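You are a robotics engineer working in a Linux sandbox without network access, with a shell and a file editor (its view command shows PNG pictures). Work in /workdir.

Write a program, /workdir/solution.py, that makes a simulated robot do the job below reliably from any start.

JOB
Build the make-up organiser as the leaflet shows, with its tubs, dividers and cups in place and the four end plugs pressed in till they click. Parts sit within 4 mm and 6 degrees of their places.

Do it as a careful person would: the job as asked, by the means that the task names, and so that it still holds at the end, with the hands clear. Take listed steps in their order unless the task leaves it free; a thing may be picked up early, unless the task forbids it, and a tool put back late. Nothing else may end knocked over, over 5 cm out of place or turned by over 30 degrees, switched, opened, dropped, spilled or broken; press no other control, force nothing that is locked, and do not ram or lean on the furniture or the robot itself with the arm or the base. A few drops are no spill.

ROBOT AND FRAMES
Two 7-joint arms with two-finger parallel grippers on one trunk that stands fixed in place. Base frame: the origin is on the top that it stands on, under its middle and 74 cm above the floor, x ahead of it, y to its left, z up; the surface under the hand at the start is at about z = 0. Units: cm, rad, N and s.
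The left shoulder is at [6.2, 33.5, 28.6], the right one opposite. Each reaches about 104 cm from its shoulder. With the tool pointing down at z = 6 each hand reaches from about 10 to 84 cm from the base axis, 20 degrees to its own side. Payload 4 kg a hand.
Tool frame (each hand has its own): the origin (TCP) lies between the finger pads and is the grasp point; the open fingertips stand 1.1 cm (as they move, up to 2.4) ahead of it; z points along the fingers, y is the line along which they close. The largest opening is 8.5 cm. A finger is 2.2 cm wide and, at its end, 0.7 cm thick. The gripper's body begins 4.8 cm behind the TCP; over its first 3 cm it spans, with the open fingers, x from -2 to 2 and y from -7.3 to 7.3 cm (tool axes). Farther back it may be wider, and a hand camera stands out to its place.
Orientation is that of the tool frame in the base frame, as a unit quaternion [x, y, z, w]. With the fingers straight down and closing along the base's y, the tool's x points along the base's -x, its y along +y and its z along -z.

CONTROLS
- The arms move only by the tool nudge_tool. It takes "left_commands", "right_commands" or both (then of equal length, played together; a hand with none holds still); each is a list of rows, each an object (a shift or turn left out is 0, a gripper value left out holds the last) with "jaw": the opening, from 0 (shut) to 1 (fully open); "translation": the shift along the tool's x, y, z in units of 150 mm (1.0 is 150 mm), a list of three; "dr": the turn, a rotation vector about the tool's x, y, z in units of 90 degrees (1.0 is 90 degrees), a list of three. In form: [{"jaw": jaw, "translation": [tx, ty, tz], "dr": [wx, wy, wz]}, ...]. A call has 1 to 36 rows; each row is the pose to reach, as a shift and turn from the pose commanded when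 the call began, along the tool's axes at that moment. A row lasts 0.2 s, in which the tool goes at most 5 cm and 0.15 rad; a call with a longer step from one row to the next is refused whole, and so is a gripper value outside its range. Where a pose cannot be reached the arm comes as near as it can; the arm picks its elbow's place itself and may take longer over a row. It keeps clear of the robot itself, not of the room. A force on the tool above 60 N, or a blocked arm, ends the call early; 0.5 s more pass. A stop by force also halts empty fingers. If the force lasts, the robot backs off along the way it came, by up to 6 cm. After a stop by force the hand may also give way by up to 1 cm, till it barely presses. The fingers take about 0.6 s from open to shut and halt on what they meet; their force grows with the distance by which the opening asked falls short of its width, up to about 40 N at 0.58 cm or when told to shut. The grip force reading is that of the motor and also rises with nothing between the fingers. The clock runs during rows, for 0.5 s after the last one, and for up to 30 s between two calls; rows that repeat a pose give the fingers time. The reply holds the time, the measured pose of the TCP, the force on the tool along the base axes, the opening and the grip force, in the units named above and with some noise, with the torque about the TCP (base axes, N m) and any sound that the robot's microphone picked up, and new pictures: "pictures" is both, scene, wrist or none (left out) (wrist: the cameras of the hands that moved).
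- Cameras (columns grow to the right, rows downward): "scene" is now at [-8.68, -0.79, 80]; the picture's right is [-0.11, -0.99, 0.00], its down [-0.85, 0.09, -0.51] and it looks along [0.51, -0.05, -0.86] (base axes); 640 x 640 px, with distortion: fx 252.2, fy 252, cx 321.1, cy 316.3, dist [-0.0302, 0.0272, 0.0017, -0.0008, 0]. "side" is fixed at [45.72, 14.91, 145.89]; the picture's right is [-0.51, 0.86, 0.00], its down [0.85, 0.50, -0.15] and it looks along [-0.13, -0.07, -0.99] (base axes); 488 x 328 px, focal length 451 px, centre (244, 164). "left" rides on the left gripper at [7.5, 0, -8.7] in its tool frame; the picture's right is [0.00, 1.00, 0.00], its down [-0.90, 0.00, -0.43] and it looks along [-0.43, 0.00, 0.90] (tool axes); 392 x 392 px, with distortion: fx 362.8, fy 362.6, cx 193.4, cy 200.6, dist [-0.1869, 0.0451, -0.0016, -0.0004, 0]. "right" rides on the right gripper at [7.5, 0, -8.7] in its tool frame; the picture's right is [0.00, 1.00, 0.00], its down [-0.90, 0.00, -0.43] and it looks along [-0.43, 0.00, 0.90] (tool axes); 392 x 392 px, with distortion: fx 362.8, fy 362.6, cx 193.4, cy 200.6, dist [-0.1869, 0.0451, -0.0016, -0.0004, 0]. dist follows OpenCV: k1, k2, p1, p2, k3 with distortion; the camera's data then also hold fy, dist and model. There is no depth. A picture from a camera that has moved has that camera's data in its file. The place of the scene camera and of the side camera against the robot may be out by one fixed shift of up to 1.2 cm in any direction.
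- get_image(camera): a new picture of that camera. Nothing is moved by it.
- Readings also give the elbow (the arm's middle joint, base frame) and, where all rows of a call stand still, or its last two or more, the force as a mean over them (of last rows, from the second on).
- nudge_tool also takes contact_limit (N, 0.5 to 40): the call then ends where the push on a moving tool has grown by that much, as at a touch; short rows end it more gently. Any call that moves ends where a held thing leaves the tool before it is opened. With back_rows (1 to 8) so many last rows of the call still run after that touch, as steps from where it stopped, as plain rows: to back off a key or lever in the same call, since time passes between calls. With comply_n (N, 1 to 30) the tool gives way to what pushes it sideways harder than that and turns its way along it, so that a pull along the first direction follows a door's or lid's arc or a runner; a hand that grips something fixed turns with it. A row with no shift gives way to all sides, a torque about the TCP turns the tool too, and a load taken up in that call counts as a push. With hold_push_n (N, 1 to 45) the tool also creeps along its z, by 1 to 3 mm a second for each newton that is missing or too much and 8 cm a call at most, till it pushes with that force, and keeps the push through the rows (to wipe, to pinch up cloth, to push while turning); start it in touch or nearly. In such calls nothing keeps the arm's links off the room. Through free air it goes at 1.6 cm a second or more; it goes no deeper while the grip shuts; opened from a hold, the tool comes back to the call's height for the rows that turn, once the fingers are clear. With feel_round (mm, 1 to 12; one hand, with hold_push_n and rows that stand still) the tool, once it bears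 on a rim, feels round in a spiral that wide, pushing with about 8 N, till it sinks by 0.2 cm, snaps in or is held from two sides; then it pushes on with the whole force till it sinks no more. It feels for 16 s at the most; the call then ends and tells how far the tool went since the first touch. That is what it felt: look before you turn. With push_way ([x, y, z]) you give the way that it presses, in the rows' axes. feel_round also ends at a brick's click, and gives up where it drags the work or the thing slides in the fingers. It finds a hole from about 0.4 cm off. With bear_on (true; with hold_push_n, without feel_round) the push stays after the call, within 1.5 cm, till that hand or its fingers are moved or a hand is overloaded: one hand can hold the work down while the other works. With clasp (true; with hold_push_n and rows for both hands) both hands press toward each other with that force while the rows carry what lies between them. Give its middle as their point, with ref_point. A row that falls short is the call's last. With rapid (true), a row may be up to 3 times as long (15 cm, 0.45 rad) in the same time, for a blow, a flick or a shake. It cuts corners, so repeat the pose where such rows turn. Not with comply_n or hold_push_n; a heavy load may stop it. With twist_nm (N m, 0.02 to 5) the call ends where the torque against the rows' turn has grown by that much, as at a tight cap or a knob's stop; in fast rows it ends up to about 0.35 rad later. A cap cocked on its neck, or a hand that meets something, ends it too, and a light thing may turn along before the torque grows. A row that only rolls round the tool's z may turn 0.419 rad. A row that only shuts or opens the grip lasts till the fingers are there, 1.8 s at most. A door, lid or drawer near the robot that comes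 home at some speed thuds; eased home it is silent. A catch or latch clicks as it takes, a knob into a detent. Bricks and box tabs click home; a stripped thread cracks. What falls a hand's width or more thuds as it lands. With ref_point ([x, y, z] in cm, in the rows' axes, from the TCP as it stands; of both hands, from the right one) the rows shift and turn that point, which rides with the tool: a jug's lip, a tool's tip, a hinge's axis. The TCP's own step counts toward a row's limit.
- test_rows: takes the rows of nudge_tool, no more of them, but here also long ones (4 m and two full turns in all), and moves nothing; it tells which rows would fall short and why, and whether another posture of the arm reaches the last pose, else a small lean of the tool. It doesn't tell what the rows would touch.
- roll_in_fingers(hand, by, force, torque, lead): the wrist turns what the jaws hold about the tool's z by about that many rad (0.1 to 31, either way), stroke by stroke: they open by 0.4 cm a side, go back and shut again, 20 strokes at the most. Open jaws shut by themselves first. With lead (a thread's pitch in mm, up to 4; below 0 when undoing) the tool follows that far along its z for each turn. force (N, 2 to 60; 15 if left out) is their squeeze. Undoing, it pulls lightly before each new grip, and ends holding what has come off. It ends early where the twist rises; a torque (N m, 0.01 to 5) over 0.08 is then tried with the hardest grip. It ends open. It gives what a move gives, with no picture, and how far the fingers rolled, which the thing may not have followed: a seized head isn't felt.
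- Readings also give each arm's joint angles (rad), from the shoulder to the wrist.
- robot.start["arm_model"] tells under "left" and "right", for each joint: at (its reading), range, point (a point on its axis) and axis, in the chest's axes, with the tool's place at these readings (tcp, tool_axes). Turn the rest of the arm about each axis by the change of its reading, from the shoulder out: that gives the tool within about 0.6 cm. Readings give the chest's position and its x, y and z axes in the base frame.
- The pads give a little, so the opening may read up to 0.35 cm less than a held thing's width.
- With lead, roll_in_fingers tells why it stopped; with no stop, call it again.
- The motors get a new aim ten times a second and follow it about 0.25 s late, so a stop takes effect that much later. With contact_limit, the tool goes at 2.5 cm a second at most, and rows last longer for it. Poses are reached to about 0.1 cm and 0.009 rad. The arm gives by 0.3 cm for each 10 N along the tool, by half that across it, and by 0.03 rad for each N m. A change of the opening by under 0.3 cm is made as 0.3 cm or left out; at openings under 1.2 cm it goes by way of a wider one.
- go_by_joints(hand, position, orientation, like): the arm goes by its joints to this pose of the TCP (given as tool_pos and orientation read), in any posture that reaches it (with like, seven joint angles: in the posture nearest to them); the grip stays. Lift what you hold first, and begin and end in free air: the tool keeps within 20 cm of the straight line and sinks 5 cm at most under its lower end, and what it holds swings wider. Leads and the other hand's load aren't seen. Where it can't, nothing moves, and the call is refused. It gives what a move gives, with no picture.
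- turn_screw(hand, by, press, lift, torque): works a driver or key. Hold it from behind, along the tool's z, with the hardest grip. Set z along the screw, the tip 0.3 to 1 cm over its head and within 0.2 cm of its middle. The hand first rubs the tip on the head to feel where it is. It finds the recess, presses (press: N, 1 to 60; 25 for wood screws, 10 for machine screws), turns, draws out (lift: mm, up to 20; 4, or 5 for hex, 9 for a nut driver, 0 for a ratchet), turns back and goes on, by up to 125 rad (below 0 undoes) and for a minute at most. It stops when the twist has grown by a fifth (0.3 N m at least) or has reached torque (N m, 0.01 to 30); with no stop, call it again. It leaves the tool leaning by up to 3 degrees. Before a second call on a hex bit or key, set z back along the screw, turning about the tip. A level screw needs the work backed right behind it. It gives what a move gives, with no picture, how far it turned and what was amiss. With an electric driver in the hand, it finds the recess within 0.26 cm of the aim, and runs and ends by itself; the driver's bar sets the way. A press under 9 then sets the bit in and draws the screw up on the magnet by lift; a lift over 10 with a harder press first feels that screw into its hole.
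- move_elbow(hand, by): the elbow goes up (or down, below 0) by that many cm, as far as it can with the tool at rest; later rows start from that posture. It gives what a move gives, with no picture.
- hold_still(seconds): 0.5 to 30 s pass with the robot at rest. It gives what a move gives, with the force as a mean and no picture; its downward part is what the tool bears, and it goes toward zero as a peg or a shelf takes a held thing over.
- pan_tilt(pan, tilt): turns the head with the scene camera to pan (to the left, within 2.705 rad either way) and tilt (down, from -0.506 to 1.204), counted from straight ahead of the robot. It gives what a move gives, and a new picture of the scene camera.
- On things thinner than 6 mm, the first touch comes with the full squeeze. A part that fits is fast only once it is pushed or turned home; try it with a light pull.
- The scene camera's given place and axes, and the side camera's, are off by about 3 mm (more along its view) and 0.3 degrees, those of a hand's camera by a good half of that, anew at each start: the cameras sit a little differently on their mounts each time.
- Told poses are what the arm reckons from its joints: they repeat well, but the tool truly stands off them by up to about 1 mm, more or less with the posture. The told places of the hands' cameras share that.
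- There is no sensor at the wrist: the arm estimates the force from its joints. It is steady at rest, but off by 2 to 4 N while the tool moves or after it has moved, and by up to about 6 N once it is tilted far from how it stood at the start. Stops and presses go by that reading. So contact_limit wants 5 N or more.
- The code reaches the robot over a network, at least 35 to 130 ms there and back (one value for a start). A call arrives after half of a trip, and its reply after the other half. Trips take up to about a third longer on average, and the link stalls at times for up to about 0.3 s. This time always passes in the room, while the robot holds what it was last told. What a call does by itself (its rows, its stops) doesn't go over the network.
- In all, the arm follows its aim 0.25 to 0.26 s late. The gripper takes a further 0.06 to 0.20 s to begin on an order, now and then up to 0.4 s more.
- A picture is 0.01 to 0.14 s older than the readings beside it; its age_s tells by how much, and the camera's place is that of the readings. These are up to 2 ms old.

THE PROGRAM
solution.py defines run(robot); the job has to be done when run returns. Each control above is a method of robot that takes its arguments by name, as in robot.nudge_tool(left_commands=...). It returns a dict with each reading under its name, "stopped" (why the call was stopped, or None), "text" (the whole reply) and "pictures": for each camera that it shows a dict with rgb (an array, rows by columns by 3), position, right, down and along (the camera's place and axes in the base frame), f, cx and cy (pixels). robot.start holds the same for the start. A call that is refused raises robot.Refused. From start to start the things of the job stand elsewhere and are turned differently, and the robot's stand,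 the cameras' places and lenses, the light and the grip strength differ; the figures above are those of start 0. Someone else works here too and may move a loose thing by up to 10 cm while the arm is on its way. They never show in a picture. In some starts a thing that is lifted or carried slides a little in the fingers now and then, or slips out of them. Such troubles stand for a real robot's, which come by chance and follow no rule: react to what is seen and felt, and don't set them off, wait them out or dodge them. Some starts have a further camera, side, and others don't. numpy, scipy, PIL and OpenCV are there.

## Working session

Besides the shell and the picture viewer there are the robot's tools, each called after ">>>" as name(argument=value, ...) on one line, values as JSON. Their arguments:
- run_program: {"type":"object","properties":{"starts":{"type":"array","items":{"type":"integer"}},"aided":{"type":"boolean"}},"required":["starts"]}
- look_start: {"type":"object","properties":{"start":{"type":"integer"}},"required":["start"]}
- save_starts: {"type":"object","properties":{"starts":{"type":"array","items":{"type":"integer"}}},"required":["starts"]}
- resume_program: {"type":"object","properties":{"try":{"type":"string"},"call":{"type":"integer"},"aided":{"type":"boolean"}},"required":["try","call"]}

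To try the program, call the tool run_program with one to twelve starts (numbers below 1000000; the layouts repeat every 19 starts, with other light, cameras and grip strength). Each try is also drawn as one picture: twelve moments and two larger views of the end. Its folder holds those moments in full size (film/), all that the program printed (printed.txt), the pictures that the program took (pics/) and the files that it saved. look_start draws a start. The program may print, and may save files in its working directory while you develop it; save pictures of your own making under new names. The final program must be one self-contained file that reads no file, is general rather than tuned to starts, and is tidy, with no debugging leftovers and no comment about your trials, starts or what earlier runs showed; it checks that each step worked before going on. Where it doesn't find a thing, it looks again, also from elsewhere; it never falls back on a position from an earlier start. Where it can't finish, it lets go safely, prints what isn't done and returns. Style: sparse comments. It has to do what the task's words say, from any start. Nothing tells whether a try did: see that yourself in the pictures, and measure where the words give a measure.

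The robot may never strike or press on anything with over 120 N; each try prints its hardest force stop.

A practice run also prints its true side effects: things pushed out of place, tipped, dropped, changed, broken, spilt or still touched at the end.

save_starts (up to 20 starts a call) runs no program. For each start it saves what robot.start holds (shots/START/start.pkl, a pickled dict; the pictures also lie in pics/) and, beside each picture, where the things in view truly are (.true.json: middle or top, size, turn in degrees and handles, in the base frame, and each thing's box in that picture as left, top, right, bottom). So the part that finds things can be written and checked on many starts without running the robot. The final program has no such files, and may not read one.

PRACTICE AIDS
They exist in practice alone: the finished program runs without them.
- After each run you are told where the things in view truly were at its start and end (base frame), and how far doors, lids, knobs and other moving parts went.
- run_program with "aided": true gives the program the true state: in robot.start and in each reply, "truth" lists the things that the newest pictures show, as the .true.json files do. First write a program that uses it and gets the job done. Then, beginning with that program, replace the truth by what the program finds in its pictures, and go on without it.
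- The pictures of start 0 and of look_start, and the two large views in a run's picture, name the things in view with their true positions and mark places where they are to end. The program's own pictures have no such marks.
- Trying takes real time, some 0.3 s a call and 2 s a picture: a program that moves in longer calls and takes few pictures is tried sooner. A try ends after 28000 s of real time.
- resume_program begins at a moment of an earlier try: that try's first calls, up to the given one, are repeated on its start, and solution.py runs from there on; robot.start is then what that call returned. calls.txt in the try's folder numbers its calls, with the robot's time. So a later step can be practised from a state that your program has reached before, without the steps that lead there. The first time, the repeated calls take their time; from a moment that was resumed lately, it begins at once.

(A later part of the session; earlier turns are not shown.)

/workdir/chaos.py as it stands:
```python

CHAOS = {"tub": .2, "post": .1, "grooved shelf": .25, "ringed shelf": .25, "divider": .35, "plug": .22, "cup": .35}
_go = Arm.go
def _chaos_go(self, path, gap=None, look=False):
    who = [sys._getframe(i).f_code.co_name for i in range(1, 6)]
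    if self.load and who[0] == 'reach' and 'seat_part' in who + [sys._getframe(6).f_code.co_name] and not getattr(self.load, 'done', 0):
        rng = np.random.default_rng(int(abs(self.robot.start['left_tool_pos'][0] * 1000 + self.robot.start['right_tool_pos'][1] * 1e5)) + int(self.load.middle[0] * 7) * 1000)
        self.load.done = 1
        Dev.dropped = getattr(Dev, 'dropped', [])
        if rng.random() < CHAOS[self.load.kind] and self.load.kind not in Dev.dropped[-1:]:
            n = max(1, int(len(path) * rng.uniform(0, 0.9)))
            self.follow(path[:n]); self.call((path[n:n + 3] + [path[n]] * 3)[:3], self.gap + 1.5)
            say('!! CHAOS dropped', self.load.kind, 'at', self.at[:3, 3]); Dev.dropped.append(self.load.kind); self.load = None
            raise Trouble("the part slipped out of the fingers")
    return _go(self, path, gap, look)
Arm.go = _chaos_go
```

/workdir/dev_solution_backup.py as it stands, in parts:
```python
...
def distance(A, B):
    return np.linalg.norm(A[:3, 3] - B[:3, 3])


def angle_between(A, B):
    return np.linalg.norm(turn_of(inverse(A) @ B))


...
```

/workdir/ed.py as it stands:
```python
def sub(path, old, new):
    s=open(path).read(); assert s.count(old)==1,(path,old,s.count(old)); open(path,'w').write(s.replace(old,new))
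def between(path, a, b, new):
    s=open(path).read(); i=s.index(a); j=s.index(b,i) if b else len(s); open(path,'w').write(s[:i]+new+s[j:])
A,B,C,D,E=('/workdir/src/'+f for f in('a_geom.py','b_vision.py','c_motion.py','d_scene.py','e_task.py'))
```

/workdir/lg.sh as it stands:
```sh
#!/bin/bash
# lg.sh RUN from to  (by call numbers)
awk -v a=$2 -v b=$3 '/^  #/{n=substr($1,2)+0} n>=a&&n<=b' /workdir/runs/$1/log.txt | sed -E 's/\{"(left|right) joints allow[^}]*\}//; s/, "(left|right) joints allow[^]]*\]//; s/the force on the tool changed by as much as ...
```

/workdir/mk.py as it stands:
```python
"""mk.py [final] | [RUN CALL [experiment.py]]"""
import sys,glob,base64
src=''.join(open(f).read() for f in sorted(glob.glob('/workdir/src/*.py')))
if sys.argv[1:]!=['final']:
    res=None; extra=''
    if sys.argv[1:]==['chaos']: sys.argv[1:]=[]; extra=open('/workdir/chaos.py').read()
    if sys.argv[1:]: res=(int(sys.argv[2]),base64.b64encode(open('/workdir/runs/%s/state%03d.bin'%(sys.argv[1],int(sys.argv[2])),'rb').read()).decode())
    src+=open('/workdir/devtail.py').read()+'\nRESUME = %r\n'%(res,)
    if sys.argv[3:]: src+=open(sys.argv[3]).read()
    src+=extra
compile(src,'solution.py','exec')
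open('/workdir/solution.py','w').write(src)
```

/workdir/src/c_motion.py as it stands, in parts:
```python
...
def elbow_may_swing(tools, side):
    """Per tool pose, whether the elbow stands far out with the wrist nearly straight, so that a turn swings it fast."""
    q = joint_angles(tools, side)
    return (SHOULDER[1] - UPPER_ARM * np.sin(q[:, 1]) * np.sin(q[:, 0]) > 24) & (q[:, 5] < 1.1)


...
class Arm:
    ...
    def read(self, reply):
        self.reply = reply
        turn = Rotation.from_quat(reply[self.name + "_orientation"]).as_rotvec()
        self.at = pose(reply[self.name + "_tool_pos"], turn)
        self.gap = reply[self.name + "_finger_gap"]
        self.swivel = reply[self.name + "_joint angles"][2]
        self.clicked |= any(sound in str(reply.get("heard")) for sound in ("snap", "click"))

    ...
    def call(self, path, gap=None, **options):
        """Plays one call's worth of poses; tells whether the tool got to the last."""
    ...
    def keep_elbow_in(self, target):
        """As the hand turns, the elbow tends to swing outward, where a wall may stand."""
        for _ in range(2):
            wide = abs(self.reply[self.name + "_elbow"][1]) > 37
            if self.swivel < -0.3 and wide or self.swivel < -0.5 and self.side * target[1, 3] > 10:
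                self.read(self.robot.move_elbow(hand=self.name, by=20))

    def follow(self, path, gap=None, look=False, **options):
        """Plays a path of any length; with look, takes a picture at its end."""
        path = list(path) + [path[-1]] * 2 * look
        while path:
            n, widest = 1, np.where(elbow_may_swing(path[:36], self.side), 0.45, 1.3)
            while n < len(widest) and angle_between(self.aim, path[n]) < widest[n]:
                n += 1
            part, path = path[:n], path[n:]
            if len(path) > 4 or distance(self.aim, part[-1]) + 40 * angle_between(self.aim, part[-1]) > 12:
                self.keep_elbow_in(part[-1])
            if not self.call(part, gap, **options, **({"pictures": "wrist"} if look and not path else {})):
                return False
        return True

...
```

```bash
cd /workdir && ./lg.sh 039_start34 403 440 150
```

```text
 #404 1336/4s r n16 at [42.24 -3.09 32.08] F [. -2. 3.] gap 8.52 q3 -.5 ey 31 
 fit0 measure_stack v[404] d [.03 -.05 -. ] r [-. -. -.2] s .78 at [32.73 6.13 16.8 ]
 job right plu67[42.6 -17.7 1.7]/90 tilt -30 in part 60 open 3.8 pick
 #405 1340/8s r n20 at [42.34 -12.24 23.73] F [-. . 2.] gap 8.52 q3 -.6 ey 32 
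 #406 1342/8s move_ r n0 {'by': 20} at [42.34 -12.23 23.73] F [-. . 2.] gap 8.52 q3 -.4 ey 30 
 #407 1343/10s r n5 at [42.48 -15.32 20.46] F [-1. . 2.] gap 8.52 q3 -.5 ey 34 
 #408 1344/10s move_ r n0 {'by': 20} at [42.46 -15.33 20.47] F [-1. -. 1.] gap 8.52 q3 -.5 ey 34 
 #409 1345/11s move_ r n0 {'by': 20} at [42.46 -15.33 20.46] F [-1. -. 1.] gap 8.52 q3 -.5 ey 34 
 #410 1347/12s r n5 at [42.41 -18.32 17.47] F [. 1. 2.] gap 8.52 q3 -.8 ey 40 
 #411 1348/13s move_ r n0 {'by': 20} at [42.41 -18.34 17.35] F [. . 2.] gap 8.52 q3 -.5 ey 37 
 #412 1349/14s move_ r n0 {'by': 20} at [42.42 -18.34 17.35] F [. 1. 2.] gap 8.52 q3 -.5 ey 37 
 #413 1352/16s r n12 at [42.5 -21.48 13.57] F [-. -. 3.] gap 8.52 q3 -.8 ey 48 
 #414 1355/18s r n9 at [42.54 -19.21 6.66] F [-1. -1. 4.] gap 3.84 q3 -.7 ey 48 
 #415 1358/20s r n10 {lim8} at [42.61 -19.15 3.31] F [-1. -. 3.] gap 3.84 q3 -.7 ey 49 
 #416 1359/22s r n3 at [42.61 -19.15 3.31] F [-. -. 3.] gap 2.44 q3 -.7 ey 49 
 #417 1361/23s r n4 at [42.6 -19.21 5.51] F [. -. .] gap 2.44 q3 -.7 ey 48 
 #418 1363/25s move_ r n0 {'by': 20} at [42.59 -19.21 5.53] F [. -1. 1.] gap 2.44 q3 -.4 ey 42 
 #419 1364/27s move_ r n0 {'by': 20} at [42.6 -19.21 5.53] F [-. -1. 1.] gap 2.44 q3 -.2 ey 39 
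 #420 1367/29s r n10 at [40.66 -17.27 11.88] F [. -1. 1.] gap 2.44 q3 .2 ey 28 
 #421 1368/31s r n5 at [38.63 -15.15 12.05] F [. -1. 1.] gap 2.44 q3 .5 ey 21 
 #422 1372/36s r n16 at [32.23 -8.56 25.12] F [. -2. -.] gap 2.44 q3 .7 ey 14 
 #423 1376/44s r n17 at [28.56 -4.79 24.02] F [2. -1. 3.] gap 2.44 q3 .7 ey 18 
 fit1 check_grip v[423] d [.06 . -.01] r [-.2 -.1 .3] s .52 at [27.47 -3.73 21.33]
 fit2 measure_stack v[423] d [.05 .01 -.01] r [-. -. -.3] s .76 at [32.78 6.14 16.79]
 #424 1380/53s r n18 {lim10} at [28.61 -4.75 22.26] F [1. -. 5.] gap 2.44 q3 .7 ey 17 {"row 15: touch"}
 #425 1381/57s r n5 {'hold_push_n': 10} at [28.63 -4.76 22.23] F [1. -1. 9.] gap 2.44 q3 .7 ey 17 
 #426 1383/60s r n3 at [28.63 -4.77 22.25] F [1. -. 3.] gap 3.72 q3 .7 ey 17 
 #427 1385/62s r n7 at [28.6 -4.71 28.4 ] F [2. -2. 2.] gap 3.72 q3 .7 ey 19 
 #428 1388/64s r n9 at [27.59 -3.81 28.24] F [2. -1. 2.] gap 8.52 q3 .8 ey 22 
 fit3 measure_stack v[428] d [-.02 .1 -.01] r [-. -. .2] s .84 at [32.77 6.24 16.79]
 fit4 measure_seated v[428] d [-.02 -.02 .56] r [.2 .6 . ] s .69 at [27.49 -3.61 19.56]
 #429 1392/67s r n9 at [27.53 -3.51 26.01] F [. -. 3.] gap .00 q3 .8 ey 24 
 #430 1395/70s r n14 {lim6} at [27.54 -3.52 24.42] F [. -. 3.] gap .00 q3 .7 ey 23 {"row 11: touch"}
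 #431 1396/75s r n5 {'hold_push_n': 22} at [27.63 -3.44 23.78] F [-1. -2. 20.] gap .00 q3 .7 ey 23 {'heard': 'snap'}
 #432 1398/77s r n4 at [27.51 -3.55 26.53] F [-1. -1. -.] gap .00 q3 .7 ey 24 
 #433 1399/78s r n1 at [27.62 -3.44 27.32] F [-2. -1. -.] gap .00 q3 .7 ey 24 
== cup after call 433
 job right cup71[42.6 -11.6 3.5] tilt 15 in part 15 open 6.3 pick
 #434 1404/82s r n17 at [45.01 -43.05 31.84] F [-1. . -.] gap .00 q3 .8 ey 29 
 #435 1406/84s go_by r n0 at [45.01 -42.99 32.02] F [-. -1. -1.] gap .00 q3 .0 ey 36 
 #436 1410/87s r n10 at [42.7 -19.23 19.77] F [-1. -2. 1.] gap 8.52 q3 -.0 ey 30 
 #437 1412/89s r n7 at [42.06 -10.92 13.01] F [-1. -2. 2.] gap 8.52 q3 -.1 ey 26 
 #438 1414/91s r n6 at [42.76 -11.79 9.77] F [. -1. 2.] gap 6.31 q3 -.1 ey 26 
 #439 1417/93s r n11 {lim8} at [42.77 -11.76 6.23] F [-1. -1. 1.] gap 6.31 q3 -.1 ey 26 
 #440 1419/94s r n3 at [42.78 -11.75 6.24] F [-1. -1. 1.] gap 4.96 q3 -.1 ey 26 
```

```bash
cd /workdir && cat > p1.py <<'E'
from ed import *
sub(C, '''        self.swivel = reply[self.name + "_joint angles"][2]
''', '''        self.swivel, self.elbow_out = reply[self.name + "_joint angles"][2], self.side * reply[self.name + "_elbow"][1]
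''')
sub(C, '''            wide = abs(self.reply[self.name + "_elbow"][1]) > 37
            if self.swivel < -0.3 and wide or self.swivel < -0.5 and self.side * target[1, 3] > 10:
''', '''            if self.swivel < -0.3 and self.elbow_out > 37 or self.swivel < -0.5 and self.side * target[1, 3] > 10:
''')
between(C, "            n, widest = 1, np.where(", "            if not self.call(part, gap, **options", '''            cautious = np.clip((44 - self.elbow_out) / 30, 0.15, 0.45)
            n, widest = 1, np.where(elbow_may_swing(path[:36], self.side), cautious, 1.3)
            while n < len(widest) and angle_between(self.aim, path[n]) < widest[n]:
                n += 1
            part, path = path[:n], path[n:]
            far = len(path) > 4 or distance(self.aim, part[-1]) + 40 * angle_between(self.aim, part[-1]) > 12
            if far or self.elbow_out > 42 and not self.load:
                self.keep_elbow_in(part[-1])
''')
E
python p1.py; awk 'length>120' src/*.py; python mk.py 031_start34 403
```

```text
(no output)
```

>>> resume_program(try="031_start34", call=403)

```text
start 34: the program ran to its end; ended at 1482 s after 63 calls; force stops 0; side effects: none; picture: runs/040_start34/film.png
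truly, at the start (base frame, cm): rack base middle [32.7, 6.5, 1.3], turned -90.0 degrees; grooved shelf middle [40.7, 46.5, 2.2], turned -90.0 degrees; ringed shelf middle [43.3, -30.1, 2.0], turned -73.0 degrees; rack post middle [23.2, 42.3, 4.8], turned -90.0 degrees; rack post middle [23.2, 47.1, 4.8], turned -90.0 degrees; rack post middle [28.8, 42.3, 4.8], turned -90.0 degrees; rack post middle [28.8, 47.1, 4.8], turned -90.0 degrees; little tub middle [26.0, 53.7, 2.5], turned -90.0 degrees; brush cup middle [44.4, 23.6, 3.0], turned -67.0 degrees; shelf divider middle [26.0, 36.5, 2.6], turned -90.0 degrees; rack post middle [21.8, -22.6, 4.8], turned -93.0 degrees; rack post middle [21.6, -27.4, 4.8], turned -93.0 degrees; rack post middle [27.4, -22.8, 4.8], turned -93.0 degrees; rack post middle [27.2, -27.6, 4.8], turned -93.0 degrees; little tub middle [24.0, -34.1, 2.5], turned -93.0 degrees; brush cup middle [42.6, -11.5, 3.5], turned -93.0 degrees
truly, at the end (base frame, cm): rack base middle [32.7, 6.3, 1.3], turned -90.0 degrees; grooved shelf middle [32.7, 6.2, 9.6], turned 90.0 degrees; ringed shelf middle [32.8, 6.2, 18.5], turned -90.0 degrees; rack post middle [27.5, -3.6, 13.9], turned -122.0 degrees; rack post middle [38.0, 16.1, 13.9], turned 152.0 degrees; rack post middle [38.1, -3.5, 5.1], turned -125.0 degrees; rack post middle [27.4, 16.0, 13.9], turned 150.0 degrees; little tub middle [32.7, 10.3, 2.8], turned -90.0 degrees; brush cup middle [32.8, 2.0, 21.6], turned -66.0 degrees; shelf divider middle [32.8, 2.8, 11.8], turned -90.0 degrees; rack post middle [38.0, 16.1, 5.1], turned 166.0 degrees; rack post middle [38.1, -3.5, 13.9], turned -132.0 degrees; rack post middle [27.4, 16.0, 5.1], turned -168.0 degrees; rack post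 middle [27.5, -3.6, 5.1], turned -114.0 degrees; little tub middle [32.6, 2.2, 2.8], turned -90.0 degrees; brush cup middle [32.7, 10.4, 21.6], turned -104.0 degrees
#466 built 21
#466 calls 466 real 203 s
```

```bash
cd /workdir && ./lg.sh 040_start34 403 436 130
```

```text
 #404 1336/5s r n16 at [42.25 -3.07 32.05] F [1. -2. 3.] gap 8.52 q3 -.5 ey 31 
 fit0 measure_stack v[404] d [.03 -.05 -. ] r [-. -. -.2] s .79 at [32.73 6.13 16.8 ]
 job right plu67[42.6 -17.7 1.7]/90 tilt -30 in part 60 open 3.8 pick
 #405 1340/9s r n20 at [42.32 -12.28 23.73] F [-. . 2.] gap 8.52 q3 -.6 ey 32 
 #406 1342/10s move_ r n0 {'by': 20} at [42.35 -12.23 23.77] F [-. -. 2.] gap 8.52 q3 -.4 ey 30 
 #407 1343/12s r n4 at [42.41 -14.68 21.11] F [-1. . 2.] gap 8.52 q3 -.5 ey 33 
 #408 1344/13s r n4 at [42.42 -17.14 18.58] F [-. . 2.] gap 8.52 q3 -.6 ey 36 
 #409 1346/15s move_ r n0 {'by': 20} at [42.43 -17.12 18.6 ] F [. -. 1.] gap 8.52 q3 -.2 ey 33 
 #410 1347/16s r n3 at [42.44 -18.95 16.82] F [-. 1. 4.] gap 8.52 q3 -.4 ey 36 
 #411 1349/17s r n4 at [42.52 -20.78 14.63] F [. -1. 2.] gap 8.52 q3 -.5 ey 41 
 #412 1351/19s r n7 at [42.43 -21.45 13.66] F [2. -1. 3.] gap 8.52 q3 -.5 ey 43 
 #413 1352/20s move_ r n0 {'by': 20} at [42.42 -21.43 13.65] F [2. -2. 3.] gap 8.52 q3 -.4 ey 41 
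 #414 1353/21s move_ r n0 {'by': 20} at [42.43 -21.45 13.65] F [2. -2. 3.] gap 8.52 q3 -.4 ey 41 
 #415 1356/24s r n9 at [42.5 -19.19 6.7 ] F [1. -1. 3.] gap 3.84 q3 -.4 ey 42 
 #416 1357/25s move_ r n0 {'by': 20} at [42.52 -19.21 6.68] F [. -1. 2.] gap 3.84 q3 -.3 ey 40 
 #417 1360/28s r n10 {lim8} at [42.57 -19.21 3.31] F [-. -1. 4.] gap 3.84 q3 -.3 ey 42 
 #418 1361/30s r n3 at [42.57 -19.21 3.32] F [-. -1. 4.] gap 2.48 q3 -.3 ey 42 
 #419 1363/32s r n4 at [42.58 -19.23 5.47] F [. -1. -.] gap 2.48 q3 -.3 ey 41 
 #420 1364/35s move_ r n0 {'by': 20} at [42.55 -19.22 5.46] F [. -1. 1.] gap 2.48 q3 -.1 ey 36 
 #421 1366/37s r n6 at [41.95 -18.63 7.01] F [-. -2. 1.] gap 2.48 q3 -.1 ey 34 
 #422 1367/39s r n4 at [40.61 -17.14 11.89] F [2. -1. .] gap 2.48 q3 .3 ey 27 
 #423 1369/41s r n5 at [38.49 -15.06 12.13] F [. -2. 2.] gap 2.48 q3 .6 ey 19 
 #424 1373/46s r n15 at [32.29 -8.6 25.12] F [1. -3. -1.] gap 2.48 q3 .8 ey 13 
 #425 1377/55s r n17 at [28.63 -4.8 24.13] F [1. -1. 4.] gap 2.48 q3 .7 ey 18 
 fit1 check_grip v[425] d [.01 -.01 -.02] r [-. -.3 . ] s .50 at [27.51 -3.71 21.4 ]
 fit2 measure_stack v[425] d [.04 .04 .01] r [-. -. -.3] s .76 at [32.77 6.17 16.81]
 #426 1381/66s r n19 {lim10} at [28.57 -4.78 22.29] F [1. -1. 5.] gap 2.48 q3 .7 ey 17 {"row 16: touch"}
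 #427 1382/70s r n5 {'hold_push_n': 10} at [28.58 -4.76 22.27] F [1. -1. 10.] gap 2.48 q3 .7 ey 17 
 #428 1384/73s r n3 at [28.58 -4.77 22.3 ] F [1. -. 3.] gap 3.84 q3 .7 ey 17 
 #429 1386/75s r n7 at [28.65 -4.7 28.14] F [3. -1. 1.] gap 3.84 q3 .7 ey 19 
 #430 1389/77s r n9 at [27.56 -3.82 28.28] F [1. -2. 1.] gap 8.52 q3 .8 ey 22 
 fit3 measure_stack v[430] d [-.03 .07 -. ] r [-. -. .1] s .86 at [32.74 6.24 16.8 ]
 fit4 measure_seated v[430] d [-.03 -.04 .58] r [.3 .3 -. ] s .70 at [27.46 -3.63 19.58]
 #431 1393/80s r n9 at [27.49 -3.59 26.06] F [-1. . 2.] gap .00 q3 .8 ey 24 
 #432 1395/84s r n14 {lim6} at [27.51 -3.49 24.39] F [-. . 3.] gap .00 q3 .8 ey 23 {"row 11: touch"}
 #433 1397/89s r n5 {'hold_push_n': 22} at [27.58 -3.44 23.81] F [-1. -1. 19.] gap .00 q3 .7 ey 23 {'heard': 'snap'}
 #434 1398/92s r n4 at [27.49 -3.56 26.59] F [-1. -. 1.] gap .00 q3 .7 ey 24 
 #435 1399/95s r n1 at [27.63 -3.47 27.27] F [-2. -2. .] gap .00 q3 .7 ey 25 
== cup after call 435
 job right cup71[42.6 -11.6 3.5] tilt 15 in part 15 open 6.3 pick
 #436 1404/100s r n17 at [45.02 -42.98 32.14] F [-2. . 1.] gap .00 q3 .8 ey 29 
```

```bash
cd /workdir && rm -rf src_v8 && cp -r src src_v8 && python mk.py final && (python -m pyflakes solution.py 2>&1 | head); wc -l solution.py; grep -n "open(\|pickle\|truth\|Dev\.\|note(" solution.py | head; tail -8 solution.py
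```

```text
python3.13: No module named pyflakes
1993 solution.py


def run(robot):
    builder = Builder(robot)
    builder.build()
    done = [part.kind for part in builder.scene.built if part.kind != "plug" or part.pressed]
    todo = [f"{count - done.count(kind)} x {kind}" for kind, count in STOCK.items() if done.count(kind) < count]
    print("Not done: " + ", ".join(todo) if todo else "The organiser is built.")
```

>>> run_program(starts=[76,77,78,79,80,81,82,83,84,85,86,87])

```text
start 76: the program ran to its end; ended at 1289 s after 504 calls; force stops 0; side effects: none; picture: runs/041_start76/film.png
truly, at the start (base frame, cm): rack base middle [31.6, -8.3, 1.3], turned 10.0 degrees; grooved shelf middle [51.6, 29.5, 2.0], turned -8.0 degrees; ringed shelf middle [45.4, -40.7, 2.2], turned -94.0 degrees; rack post middle [27.5, 22.1, 4.8], turned -90.0 degrees; rack post middle [27.5, 26.9, 4.8], turned -90.0 degrees; rack post middle [33.1, 22.2, 4.8], turned -90.0 degrees; rack post middle [33.1, 27.0, 4.8], turned -90.0 degrees; little tub middle [30.2, 33.6, 2.5], turned -90.0 degrees; brush cup middle [47.9, 10.3, 3.5], turned -90.0 degrees; shelf divider middle [30.3, 16.4, 2.6], turned -90.0 degrees; rack post middle [27.3, -35.2, 4.8], turned -93.0 degrees; rack post middle [27.0, -40.0, 4.8], turned -93.0 degrees; rack post middle [32.9, -35.5, 4.8], turned -93.0 degrees; rack post middle [32.6, -40.3, 4.8], turned -93.0 degrees; little tub middle [29.4, -46.8, 2.5], turned -94.0 degrees; brush cup middle [48.3, -24.5, 3.5], turned -94.0 degrees
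truly, at the end (base frame, cm): rack base middle [31.9, -8.7, 1.3], turned 9.0 degrees; grooved shelf middle [31.9, -8.7, 9.6], turned -171.0 degrees; ringed shelf middle [32.0, -8.7, 18.5], turned 9.0 degrees; rack post middle [42.4, -12.5, 5.1], turned -170.0 degrees; rack post middle [42.4, -12.5, 13.9], turned -39.0 degrees; rack post middle [40.8, -2.0, 5.1], turned 148.0 degrees; rack post middle [21.5, -4.9, 5.1], turned -116.0 degrees; little tub middle [27.9, -9.3, 2.8], turned -171.0 degrees; brush cup middle [36.1, -8.1, 21.6], turned 129.0 degrees; shelf divider middle [35.3, -8.2, 11.8], turned -171.0 degrees; rack post middle [23.1, -15.4, 13.9], turned -91.0 degrees; rack post middle [21.5, -4.9, 13.9], turned -55.0 degrees; rack post middle [23.0, -15.4, 5.1], turned -94.0 degrees; rack post middle [40.9, -2.0, 13.9], turned 52.0 degrees; little tub middle [36.1, -8.0, 2.8], turned 9.0 degrees; brush cup middle [27.8, -9.3, 21.6], turned -165.0 degrees
Trouble: the tub doesn't go into its place.
The organiser is built.

start 77: the program ran to its end; ended at 1416 s after 544 calls; force stops 0; side effects: none; picture: runs/041_start77/film.png
truly, at the start (base frame, cm): rack base middle [40.4, 9.2, 1.3], turned -84.0 degrees; grooved shelf middle [40.7, 46.5, 2.2], turned -90.0 degrees; ringed shelf middle [40.7, -25.5, 2.2], turned -90.0 degrees; rack post middle [23.2, 42.3, 4.8], turned -90.0 degrees; rack post middle [23.2, 47.1, 4.8], turned -90.0 degrees; rack post middle [28.8, 42.3, 4.8], turned -90.0 degrees; rack post middle [28.8, 47.1, 4.8], turned -90.0 degrees; little tub middle [26.0, 53.7, 2.5], turned -90.0 degrees; brush cup middle [45.2, 29.4, 3.5], turned 176.0 degrees; shelf divider middle [26.0, 36.5, 2.6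], turned -90.0 degrees; rack post middle [23.2, -21.3, 4.8], turned -90.0 degrees; rack post middle [23.2, -26.1, 4.8], turned -90.0 degrees; rack post middle [28.8, -21.3, 4.8], turned -90.0 degrees; rack post middle [28.8, -26.1, 4.8], turned -90.0 degrees; little tub middle [26.0, -32.7, 2.5], turned -90.0 degrees; brush cup middle [43.5, -9.3, 3.5], turned -90.0 degrees
truly, at the end (base frame, cm): rack base middle [40.5, 9.5, 1.3], turned -86.0 degrees; grooved shelf middle [40.5, 9.6, 9.6], turned -86.0 degrees; ringed shelf middle [40.5, 9.6, 18.5], turned 95.0 degrees; rack post middle [46.6, 0.2, 13.9], turned 116.0 degrees; rack post middle [36.0, -0.6, 13.9], turned -106.0 degrees; rack post middle [45.0, 19.7, 5.1], turned 92.0 degrees; rack post middle [46.5, 0.2, 5.1], turned 141.0 degrees; little tub middle [40.2, 13.6, 2.8], turned -85.0 degrees; brush cup middle [40.8, 5.4, 21.6], turned 37.0 degrees; shelf divider middle [40.8, 6.2, 11.8], turned -85.0 degrees; rack post middle [36.0, -0.6, 5.1], turned -25.0 degrees; rack post middle [45.0, 19.7, 13.9], turned 92.0 degrees; rack post middle [34.5, 18.9, 5.1], turned 149.0 degrees; rack post middle [34.5, 18.9, 13.9], turned 162.0 degrees; little tub middle [40.9, 5.5, 2.8], turned 94.0 degrees; brush cup middle [40.2, 13.7, 21.6], turned -127.0 degrees
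Trouble: the plug isn't where it was.
The organiser is built.

start 78: the program ran to its end; ended at 1207 s after 485 calls; force stops 0; side effects: none; picture: runs/041_start78/film.png
truly, at the start (base frame, cm): rack base middle [29.7, 9.1, 1.3], turned 32.0 degrees; grooved shelf middle [42.3, 55.1, 2.0], turned 171.0 degrees; ringed shelf middle [44.0, -29.3, 2.0], turned 41.0 degrees; rack post middle [20.0, 42.6, 4.8], turned -90.0 degrees; rack post middle [20.0, 47.4, 4.8], turned -90.0 degrees; rack post middle [25.6, 42.6, 4.8], turned -90.0 degrees; rack post middle [25.6, 47.4, 4.8], turned -90.0 degrees; little tub middle [22.8, 54.0, 2.5], turned -90.0 degrees; brush cup middle [41.7, 30.2, 3.5], turned 120.0 degrees; shelf divider middle [22.7, 36.8, 2.6], turned -90.0 degrees; rack post middle [18.9, -21.0, 4.8], turned -91.0 degrees; rack post middle [18.8, -25.8, 4.8], turned -91.0 degrees; rack post middle [24.5, -21.1, 4.8], turned -91.0 degrees; rack post middle [24.4, -25.9, 4.8], turned -91.0 degrees; little tub middle [21.5, -32.5, 2.5], turned -91.0 degrees; brush cup middle [40.7, -12.0, 3.5], turned 77.0 degrees
truly, at the end (base frame, cm): rack base middle [29.7, 9.0, 1.3], turned 32.0 degrees; grooved shelf middle [29.8, 9.0, 9.6], turned 32.0 degrees; ringed shelf middle [29.8, 9.0, 18.5], turned 32.0 degrees; rack post middle [24.3, -0.7, 13.9], turned -108.0 degrees; rack post middle [35.3, 18.7, 13.9], turned 125.0 degrees; rack post middle [24.3, -0.7, 5.1], turned 158.0 degrees; rack post middle [18.6, 8.3, 5.1], turned -163.0 degrees; little tub middle [33.3, 11.1, 2.8], turned -148.0 degrees; brush cup middle [33.4, 11.2, 21.6], turned 35.0 degrees; shelf divider middle [27.0, 7.1, 11.8], turned -148.0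 degrees; rack post middle [40.9, 9.7, 5.1], turned -15.0 degrees; rack post middle [18.7, 8.3, 13.9], turned -165.0 degrees; rack post middle [35.3, 18.7, 5.1], turned 160.0 degrees; rack post middle [40.9, 9.7, 13.9], turned 167.0 degrees; little tub middle [26.3, 6.8, 2.8], turned -148.0 degrees; brush cup middle [26.3, 6.8, 21.6], turned 1.0 degrees
The organiser is built.

start 79: the program ran to its end; ended at 1126 s after 441 calls; force stops 0; side effects: none; picture: runs/041_start79/film.png
truly, at the start (base frame, cm): rack base middle [34.4, 4.9, 1.3], turned 4.0 degrees; grooved shelf middle [40.7, 36.5, 2.2], turned -90.0 degrees; ringed shelf middle [45.9, -33.8, 2.0], turned -3.0 degrees; rack post middle [23.2, 32.3, 4.8], turned -90.0 degrees; rack post middle [23.2, 37.1, 4.8], turned -90.0 degrees; rack post middle [28.8, 32.3, 4.8], turned -90.0 degrees; rack post middle [28.8, 37.1, 4.8], turned -90.0 degrees; little tub middle [26.0, 43.7, 2.5], turned -90.0 degrees; brush cup middle [44.3, 19.5, 3.5], turned 77.0 degrees; shelf divider middle [26.0, 26.5, 2.6], turned -90.0 degrees; rack post middle [21.6, -29.0, 4.8], turned -90.0 degrees; rack post middle [21.7, -33.8, 4.8], turned -90.0 degrees; rack post middle [27.2, -28.9, 4.8], turned -90.0 degrees; rack post middle [27.3, -33.7, 4.8], turned -90.0 degrees; little tub middle [24.5, -40.4, 2.5], turned -90.0 degrees; brush cup middle [41.9, -16.9, 3.5], turned -90.0 degrees
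truly, at the end (base frame, cm): rack base middle [34.4, 4.9, 1.3], turned 4.0 degrees; grooved shelf middle [34.4, 4.9, 9.6], turned -176.0 degrees; ringed shelf middle [34.5, 4.9, 18.5], turned 4.0 degrees; rack post middle [25.0, -1.0, 5.1], turned -77.0 degrees; rack post middle [44.6, 0.3, 13.9], turned 74.0 degrees; rack post middle [44.5, 0.3, 5.1], turned 167.0 degrees; rack post middle [24.3, 9.5, 5.1], turned 169.0 degrees; little tub middle [30.3, 4.5, 2.8], turned -176.0 degrees; brush cup middle [30.3, 4.6, 21.6], turned 8.0 degrees; shelf divider middle [37.9, 5.1, 11.8], turned -176.0 degrees; rack post middle [24.3, 9.5, 13.9], turned 170.0 degrees; rack post middle [25.0, -1.0, 13.9], turned -132.0 degrees; rack post middle [43.8, 10.9, 5.1], turned 148.0 degrees; rack post middle [43.9, 10.9, 13.9], turned -169.0 degrees; little tub middle [38.6, 5.3, 2.8], turned 4.0 degrees; brush cup middle [38.7, 5.2, 21.6], turned -124.0 degrees
The organiser is built.

start 80: the program ran to its end; ended at 1245 s after 487 calls; force stops 0; side effects: none; picture: runs/041_start80/film.png
truly, at the start (base frame, cm): rack base middle [34.2, -2.4, 1.3], turned 177.0 degrees; grooved shelf middle [39.1, 34.4, 2.2], turned -90.0 degrees; ringed shelf middle [44.2, -37.3, 2.0], turned 14.0 degrees; rack post middle [21.5, 30.3, 4.8], turned -90.0 degrees; rack post middle [21.6, 35.1, 4.8], turned -90.0 degrees; rack post middle [27.1, 30.3, 4.8], turned -90.0 degrees; rack post middle [27.2, 35.1, 4.8], turned -90.0 degrees; little tub middle [24.4, 41.7, 2.5], turned -90.0 degrees; brush cup middle [41.8, 18.2, 3.5], turned -90.0 degrees; shelf divider middle [24.3, 24.5, 2.6], turned -90.0 degrees; rack post middle [21.6, -31.9, 4.8],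 turned -88.0 degrees; rack post middle [21.7, -36.7, 4.8], turned -88.0 degrees; rack post middle [27.2, -31.7, 4.8], turned -88.0 degrees; rack post middle [27.3, -36.5, 4.8], turned -88.0 degrees; little tub middle [24.7, -43.2, 2.5], turned -88.0 degrees; brush cup middle [40.7, -18.3, 3.5], turned -167.0 degrees
truly, at the end (base frame, cm): rack base middle [34.4, -2.5, 1.3], turned 177.0 degrees; grooved shelf middle [34.4, -2.5, 9.6], turned 177.0 degrees; ringed shelf middle [34.4, -2.5, 18.5], turned 177.0 degrees; rack post middle [43.9, -8.3, 13.9], turned 42.0 degrees; rack post middle [44.5, 2.3, 13.9], turned -23.0 degrees; rack post middle [43.9, -8.3, 5.1], turned 153.0 degrees; rack post middle [44.4, 2.3, 5.1], turned -26.0 degrees; little tub middle [30.3, -2.4, 2.8], turned 177.0 degrees; brush cup middle [38.7, -2.7, 21.6], turned 25.0 degrees; shelf divider middle [31.0, -2.2, 11.8], turned 177.0 degrees; rack post middle [24.4, -7.2, 13.9], turned -174.0 degrees; rack post middle [24.9, 3.3, 13.9], turned -116.0 degrees; rack post middle [24.3, -7.3, 5.1], turned -153.0 degrees; rack post middle [24.9, 3.3, 5.1], turned -116.0 degrees; little tub middle [38.5, -2.6, 2.8], turned -3.0 degrees; brush cup middle [30.3, -2.2, 21.6], turned 71.0 degrees
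The organiser is built.

start 81: the program ran to its end; ended at 1545 s after 611 calls; force stops 0; side effects: none; picture: runs/041_start81/film.png
truly, at the start (base frame, cm): rack base middle [36.4, 3.9, 1.3], turned 14.0 degrees; grooved shelf middle [49.4, 46.3, 2.0], turned 20.0 degrees; ringed shelf middle [44.8, -37.5, 2.0], turned 100.0 degrees; rack post middle [27.9, 36.1, 4.8], turned -89.0 degrees; rack post middle [27.8, 40.9, 4.8], turned -89.0 degrees; rack post middle [33.5, 36.1, 4.8], turned -89.0 degrees; rack post middle [33.4, 40.9, 4.8], turned -89.0 degrees; little tub middle [30.6, 47.5, 2.5], turned -89.0 degrees; brush cup middle [45.8, 24.4, 3.5], turned -10.0 degrees; shelf divider middle [30.7, 30.3, 2.6], turned -89.0 degrees; rack post middle [27.2, -27.4, 4.8], turned -93.0 degrees; rack post middle [26.9, -32.2, 4.8], turned -93.0 degrees; rack post middle [32.8, -27.7, 4.8], turned -93.0 degrees; rack post middle [32.5, -32.5, 4.8], turned -93.0 degrees; little tub middle [29.4, -39.0, 2.5], turned -93.0 degrees; brush cup middle [48.1, -16.5, 3.5], turned -93.0 degrees
truly, at the end (base frame, cm): rack base middle [37.1, 4.2, 1.3], turned 13.0 degrees; grooved shelf middle [37.1, 4.2, 9.6], turned 13.0 degrees; ringed shelf middle [37.2, 4.2, 18.5], turned -167.0 degrees; rack post middle [28.7, -3.1, 5.1], turned -119.0 degrees; rack post middle [45.5, 11.5, 13.9], turned -156.0 degrees; rack post middle [47.8, 1.2, 5.1], turned 79.0 degrees; rack post middle [26.4, 7.2, 5.1], turned 145.0 degrees; little tub middle [41.2, 5.0, 2.8], turned -167.0 degrees; brush cup middle [33.1, 3.2, 21.6], turned 136.0 degrees; shelf divider middle [40.5, 4.9, 11.8], turned -167.0 degrees; rack post middle [26.4, 7.2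, 13.9], turned 162.0 degrees; rack post middle [28.8, -3.1, 13.9], turned -161.0 degrees; rack post middle [45.5, 11.5, 5.1], turned 137.0 degrees; rack post middle [47.9, 1.2, 13.9], turned 163.0 degrees; little tub middle [33.1, 3.4, 2.8], turned 12.0 degrees; brush cup middle [41.3, 5.1, 21.6], turned 122.0 degrees
Trouble: the tub doesn't go into its place.
Trouble: the part slipped out of the fingers.
The organiser is built.

start 82: the program ran to its end; ended at 1047 s after 394 calls; force stops 0; side effects: none; picture: runs/041_start82/film.png
truly, at the start (base frame, cm): rack base middle [33.6, 5.8, 1.3], turned -89.0 degrees; grooved shelf middle [40.9, 44.1, 2.0], turned 118.0 degrees; ringed shelf middle [35.0, -35.7, 2.0], turned -93.0 degrees; rack post middle [17.4, 37.1, 4.8], turned -92.0 degrees; rack post middle [17.6, 41.9, 4.8], turned -92.0 degrees; rack post middle [23.0, 36.9, 4.8], turned -92.0 degrees; rack post middle [23.2, 41.7, 4.8], turned -92.0 degrees; little tub middle [20.7, 48.4, 2.5], turned -92.0 degrees; brush cup middle [37.2, 24.3, 3.5], turned -92.0 degrees; shelf divider middle [20.0, 31.2, 2.6], turned -92.0 degrees; rack post middle [18.2, -26.3, 4.8], turned -90.0 degrees; rack post middle [18.2, -31.1, 4.8], turned -90.0 degrees; rack post middle [23.8, -26.3, 4.8], turned -90.0 degrees; rack post middle [23.8, -31.1, 4.8], turned -90.0 degrees; little tub middle [21.0, -37.7, 2.5], turned -90.0 degrees; brush cup middle [38.5, -14.3, 3.5], turned -90.0 degrees
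truly, at the end (base frame, cm): rack base middle [33.6, 5.7, 1.3], turned -89.0 degrees; grooved shelf middle [33.7, 5.7, 9.6], turned 92.0 degrees; ringed shelf middle [33.7, 5.7, 18.5], turned -88.0 degrees; rack post middle [28.6, -4.2, 13.9], turned -101.0 degrees; rack post middle [38.7, 15.7, 13.9], turned 116.0 degrees; rack post middle [28.1, 15.3, 13.9], turned 154.0 degrees; rack post middle [38.7, 15.6, 5.1], turned 153.0 degrees; little tub middle [33.6, 9.8, 2.8], turned 91.0 degrees; brush cup middle [33.9, 1.5, 21.6], turned -64.0 degrees; shelf divider middle [33.6, 9.1, 11.8], turned -88.0 degrees; rack post middle [28.6, -4.2, 5.1], turned -122.0 degrees; little tub middle [33.8, 1.7, 2.8], turned -89.0 degrees; brush cup middle [33.6, 9.9, 21.6], turned -130.0 degrees; shelf divider middle [33.8, 2.3, 11.8], turned -89.0 degrees; end plug middle [39.3, -4.0, 20.2], turned -15.0 degrees; end plug middle [38.7, 15.6, 20.2], turned -20.0 degrees
The organiser is built.

start 83: the program ran to its end; ended at 1704 s after 653 calls; force stops 0; side effects: none; picture: runs/041_start83/film.png
truly, at the start (base frame, cm): rack base middle [33.2, 9.4, 1.3], turned -98.0 degrees; grooved shelf middle [45.7, 46.5, 2.2], turned -90.0 degrees; ringed shelf middle [47.9, -31.2, 2.0], turned 127.0 degrees; rack post middle [28.2, 42.3, 4.8], turned -90.0 degrees; rack post middle [28.2, 47.1, 4.8], turned -90.0 degrees; rack post middle [33.8, 42.3, 4.8], turned -90.0 degrees; rack post middle [33.8, 47.1, 4.8], turned -90.0 degrees; little tub middle [31.0, 53.7, 2.5], turned -90.0 degrees; brush cup middle [48.5, 30.3, 3.5], turned -90.0 degrees; shelf divider middle [31.0, 36.5, 2.6], turned -90.0 degrees; rack post middle [26.3, -21.3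, 4.8], turned -97.0 degrees; rack post middle [25.7, -26.1, 4.8], turned -97.0 degrees; rack post middle [31.8, -22.0, 4.8], turned -97.0 degrees; rack post middle [31.2, -26.8, 4.8], turned -97.0 degrees; little tub middle [27.6, -33.0, 2.5], turned -97.0 degrees; brush cup middle [44.3, -10.7, 3.5], turned -36.0 degrees
truly, at the end (base frame, cm): rack base middle [33.4, 9.4, 1.3], turned -99.0 degrees; grooved shelf middle [33.5, 9.4, 9.6], turned -98.0 degrees; ringed shelf middle [33.5, 9.5, 18.5], turned 82.0 degrees; rack post middle [26.8, 0.5, 5.1], turned 144.0 degrees; rack post middle [40.1, 18.4, 13.9], turned 167.0 degrees; rack post middle [40.1, 18.3, 5.1], turned 114.0 degrees; rack post middle [37.2, -1.1, 5.1], turned 99.0 degrees; little tub middle [34.1, 13.4, 2.8], turned -98.0 degrees; brush cup middle [34.2, 13.6, 21.6], turned 118.0 degrees; shelf divider middle [33.9, 12.8, 11.8], turned -98.0 degrees; rack post middle [26.8, 0.5, 13.9], turned -160.0 degrees; rack post middle [37.3, -1.0, 13.9], turned -145.0 degrees; rack post middle [29.7, 19.9, 5.1], turned 175.0 degrees; rack post middle [29.7, 19.9, 13.9], turned -170.0 degrees; little tub middle [32.9, 5.4, 2.8], turned -99.0 degrees; brush cup middle [32.9, 5.3, 21.6], turned -122.0 degrees
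Trouble: the part slipped out of the fingers.
Trouble: the part slipped out of the fingers.
The organiser is built.

start 84: the program ran to its end; ended at 1440 s after 526 calls; force stops 0; side effects: none; picture: runs/041_start84/film.png
truly, at the start (base frame, cm): rack base middle [24.3, -2.8, 1.3], turned 145.0 degrees; grooved shelf middle [43.5, 33.9, 2.0], turned -17.0 degrees; ringed shelf middle [40.0, -49.4, 2.0], turned -127.0 degrees; rack post middle [18.2, 27.3, 4.8], turned -90.0 degrees; rack post middle [18.2, 32.1, 4.8], turned -90.0 degrees; rack post middle [23.8, 27.3, 4.8], turned -90.0 degrees; rack post middle [23.8, 32.1, 4.8], turned -90.0 degrees; little tub middle [21.0, 38.7, 2.5], turned -90.0 degrees; brush cup middle [38.5, 15.3, 3.5], turned -90.0 degrees; shelf divider middle [21.0, 21.5, 2.6], turned -90.0 degrees; rack post middle [18.2, -36.3, 4.8], turned -90.0 degrees; rack post middle [18.2, -41.1, 4.8], turned -90.0 degrees; rack post middle [23.8, -36.3, 4.8], turned -90.0 degrees; rack post middle [23.8, -41.1, 4.8], turned -90.0 degrees; little tub middle [21.0, -47.7, 2.5], turned -90.0 degrees; brush cup middle [34.1, -26.6, 3.5], turned 28.0 degrees
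truly, at the end (base frame, cm): rack base middle [24.4, -2.8, 1.3], turned 145.0 degrees; grooved shelf middle [24.4, -2.8, 9.6], turned -35.0 degrees; ringed shelf middle [24.5, -2.8, 18.5], turned -35.0 degrees; rack post middle [29.3, -12.8, 5.1], turned -33.0 degrees; rack post middle [35.5, -4.1, 13.9], turned -48.0 degrees; rack post middle [13.3, -1.5, 5.1], turned -60.0 degrees; rack post middle [19.5, 7.2, 5.1], turned -135.0 degrees; little tub middle [27.8, -5.3, 2.8], turned 145.0 degrees; brush cup middle [21.0, -0.4, 21.6], turned -38.0 degrees; shelf divider middle [27.2, -4.7, 11.8], turned -35.0 degrees; rack post middle [29.4, -12.8, 13.9], turned 17.0 degrees; rack post middle [19.5, 7.2, 13.9], turned -84.0 degrees; rack post middle [13.4, -1.5, 13.9], turned -89.0 degrees; rack post middle [35.5, -4.1, 5.1], turned -90.0 degrees; little tub middle [21.1, -0.4, 2.8], turned -35.0 degrees; brush cup middle [27.9, -5.3, 21.6], turned -13.0 degrees
Trouble: the plug doesn't click.
Trouble: the cup doesn't go into its place.
Trouble: the right arm was held up: out of reach.
Trouble: the right arm was held up: out of reach.
Trouble: the right arm was held up: out of reach.
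Trouble: the right arm was held up: out of reach.
The organiser is built.

start 85: the program ran to its end; ended at 1133 s after 438 calls; force stops 0; side effects: none; picture: runs/041_start85/film.png
truly, at the start (base frame, cm): rack base middle [35.6, 5.6, 1.3], turned 158.0 degrees; grooved shelf middle [46.8, 37.7, 2.0], turned -177.0 degrees; ringed shelf middle [46.1, -30.0, 2.0], turned -34.0 degrees; rack post middle [23.2, 37.3, 4.8], turned -90.0 degrees; rack post middle [23.2, 42.1, 4.8], turned -90.0 degrees; rack post middle [28.8, 37.3, 4.8], turned -90.0 degrees; rack post middle [28.8, 42.1, 4.8], turned -90.0 degrees; little tub middle [26.0, 48.7, 2.5], turned -90.0 degrees; brush cup middle [43.5, 25.3, 3.5], turned -90.0 degrees; shelf divider middle [26.0, 31.5, 2.6], turned -90.0 degrees; rack post middle [23.2, -26.3, 4.8], turned -90.0 degrees; rack post middle [23.2, -31.1, 4.8], turned -90.0 degrees; rack post middle [28.8, -26.3, 4.8], turned -90.0 degrees; rack post middle [28.8, -31.1, 4.8], turned -90.0 degrees; little tub middle [26.0, -37.7, 2.5], turned -90.0 degrees; brush cup middle [43.5, -14.3, 3.5], turned -90.0 degrees
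truly, at the end (base frame, cm): rack base middle [35.6, 5.6, 1.3], turned 158.0 degrees; grooved shelf middle [35.7, 5.5, 9.6], turned 158.0 degrees; ringed shelf middle [35.7, 5.5, 18.5], turned -22.0 degrees; rack post middle [42.8, -3.1, 13.9], turned 79.0 degrees; rack post middle [28.6, 14.1, 13.9], turned 109.0 degrees; rack post middle [46.7, 6.8, 5.1], turned 174.0 degrees; rack post middle [24.6, 4.3, 13.9], turned 170.0 degrees; little tub middle [31.8, 7.0, 2.8], turned 158.0 degrees; brush cup middle [31.9, 7.1, 21.6], turned -155.0 degrees; shelf divider middle [38.8, 4.3, 11.8], turned 158.0 degrees; rack post middle [42.7, -3.0, 5.1], turned -72.0 degrees; rack post middle [46.8, 6.8, 13.9], turned 26.0 degrees; rack post middle [24.6, 4.3, 5.1], turned -162.0 degrees; rack post middle [28.5, 14.2, 5.1], turned -144.0 degrees; little tub middle [39.5, 4.1, 2.8], turned -22.0 degrees; brush cup middle [39.6, 3.9, 21.6], turned -72.0 degrees
The organiser is built.

start 86: the program ran to its end; ended at 1283 s after 495 calls; force stops 0; side effects: none; picture: runs/041_start86/film.png
truly, at the start (base frame, cm): rack base middle [35.9, 6.9, 1.3], turned -1.0 degrees; grooved shelf middle [44.2, 41.0, 2.0], turned -82.0 degrees; ringed shelf middle [43.6, -37.2, 2.0], turned -8.0 degrees; rack post middle [20.0, 32.1, 4.8], turned -91.0 degrees; rack post middle [20.1, 36.9, 4.8], turned -91.0 degrees; rack post middle [25.6, 32.0, 4.8], turned -91.0 degrees; rack post middle [25.7, 36.8, 4.8], turned -91.0 degrees; little tub middle [23.0, 43.4, 2.5], turned -91.0 degrees; brush cup middle [40.1, 19.7, 3.5], turned -91.0 degrees; shelf divider middle [22.7, 26.2, 2.6], turned -91.0 degrees; rack post middle [22.4, -29.9, 4.8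], turned -93.0 degrees; rack post middle [22.2, -34.7, 4.8], turned -93.0 degrees; rack post middle [28.0, -30.1, 4.8], turned -93.0 degrees; rack post middle [27.8, -34.9, 4.8], turned -93.0 degrees; little tub middle [24.7, -41.4, 2.5], turned -93.0 degrees; brush cup middle [39.1, -20.4, 3.5], turned -152.0 degrees
truly, at the end (base frame, cm): rack base middle [35.9, 6.9, 1.3], turned -1.0 degrees; grooved shelf middle [35.9, 6.9, 9.6], turned 179.0 degrees; ringed shelf middle [35.9, 6.9, 18.5], turned 0.0 degrees; rack post middle [26.1, 1.7, 13.9], turned -73.0 degrees; rack post middle [26.2, 12.3, 13.9], turned 133.0 degrees; rack post middle [26.0, 1.7, 5.1], turned -118.0 degrees; rack post middle [45.8, 12.1, 13.9], turned 109.0 degrees; little tub middle [40.1, 6.8, 2.8], turned 179.0 degrees; brush cup middle [31.7, 6.8, 21.6], turned 64.0 degrees; shelf divider middle [39.3, 6.8, 11.8], turned 179.0 degrees; rack post middle [26.2, 12.3, 5.1], turned 178.0 degrees; little tub middle [31.8, 7.0, 2.8], turned -1.0 degrees; brush cup middle [40.2, 6.8, 21.6], turned 161.0 degrees; shelf divider middle [32.5, 6.9, 11.8], turned -1.0 degrees; end plug middle [26.1, 1.6, 20.2], turned -173.0 degrees; end plug middle [26.2, 12.2, 20.3], turned -110.0 degrees
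Trouble: the plug isn't where it was.
The organiser is built.

start 87: the program ran to its end; ended at 1016 s after 365 calls; force stops 0; side effects: none; picture: runs/041_start87/film.png
truly, at the start (base frame, cm): rack base middle [28.5, -1.4, 1.3], turned 145.0 degrees; grooved shelf middle [43.3, 37.3, 2.0], turned -85.0 degrees; ringed shelf middle [46.4, -38.1, 2.0], turned 170.0 degrees; rack post middle [19.1, 31.0, 4.8], turned -85.0 degrees; rack post middle [18.6, 35.8, 4.8], turned -85.0 degrees; rack post middle [24.6, 31.5, 4.8], turned -85.0 degrees; rack post middle [24.2, 36.3, 4.8], turned -85.0 degrees; little tub middle [20.8, 42.6, 2.5], turned -85.0 degrees; brush cup middle [39.2, 20.8, 3.5], turned -115.0 degrees; shelf divider middle [22.4, 25.5, 2.6], turned -85.0 degrees; rack post middle [22.0, -33.3, 4.8], turned -90.0 degrees; rack post middle [22.0, -38.1, 4.8], turned -90.0 degrees; rack post middle [27.6, -33.3, 4.8], turned -90.0 degrees; rack post middle [27.6, -38.1, 4.8], turned -90.0 degrees; little tub middle [24.8, -44.7, 2.5], turned -90.0 degrees; brush cup middle [42.3, -21.3, 3.5], turned -90.0 degrees
truly, at the end (base frame, cm): rack base middle [28.6, -1.4, 1.3], turned 145.0 degrees; grooved shelf middle [28.6, -1.4, 9.6], turned -35.0 degrees; ringed shelf middle [28.6, -1.4, 18.5], turned 145.0 degrees; rack post middle [33.6, -11.4, 13.9], turned -9.0 degrees; rack post middle [39.7, -2.8, 13.9], turned -41.0 degrees; rack post middle [17.5, -0.1, 5.1], turned -51.0 degrees; rack post middle [39.6, -2.8, 5.1], turned -42.0 degrees; little tub middle [32.0, -3.9, 2.8], turned 145.0 degrees; brush cup middle [25.2, 1.0, 21.6], turned 173.0 degrees; shelf divider middle [31.4, -3.4, 11.8], turned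 -35.0 degrees; rack post middle [23.7, 8.6, 13.9], turned -128.0 degrees; rack post middle [33.5, -11.4, 5.1], turned -74.0 degrees; little tub middle [25.3, 1.0, 2.8], turned -35.0 degrees; brush cup middle [32.1, -3.9, 21.6], turned 82.0 degrees; end plug middle [39.7, -2.8, 20.2], turned -23.0 degrees; end plug middle [33.6, -11.4, 20.2], turned 145.0 degrees
The organiser is built.
```

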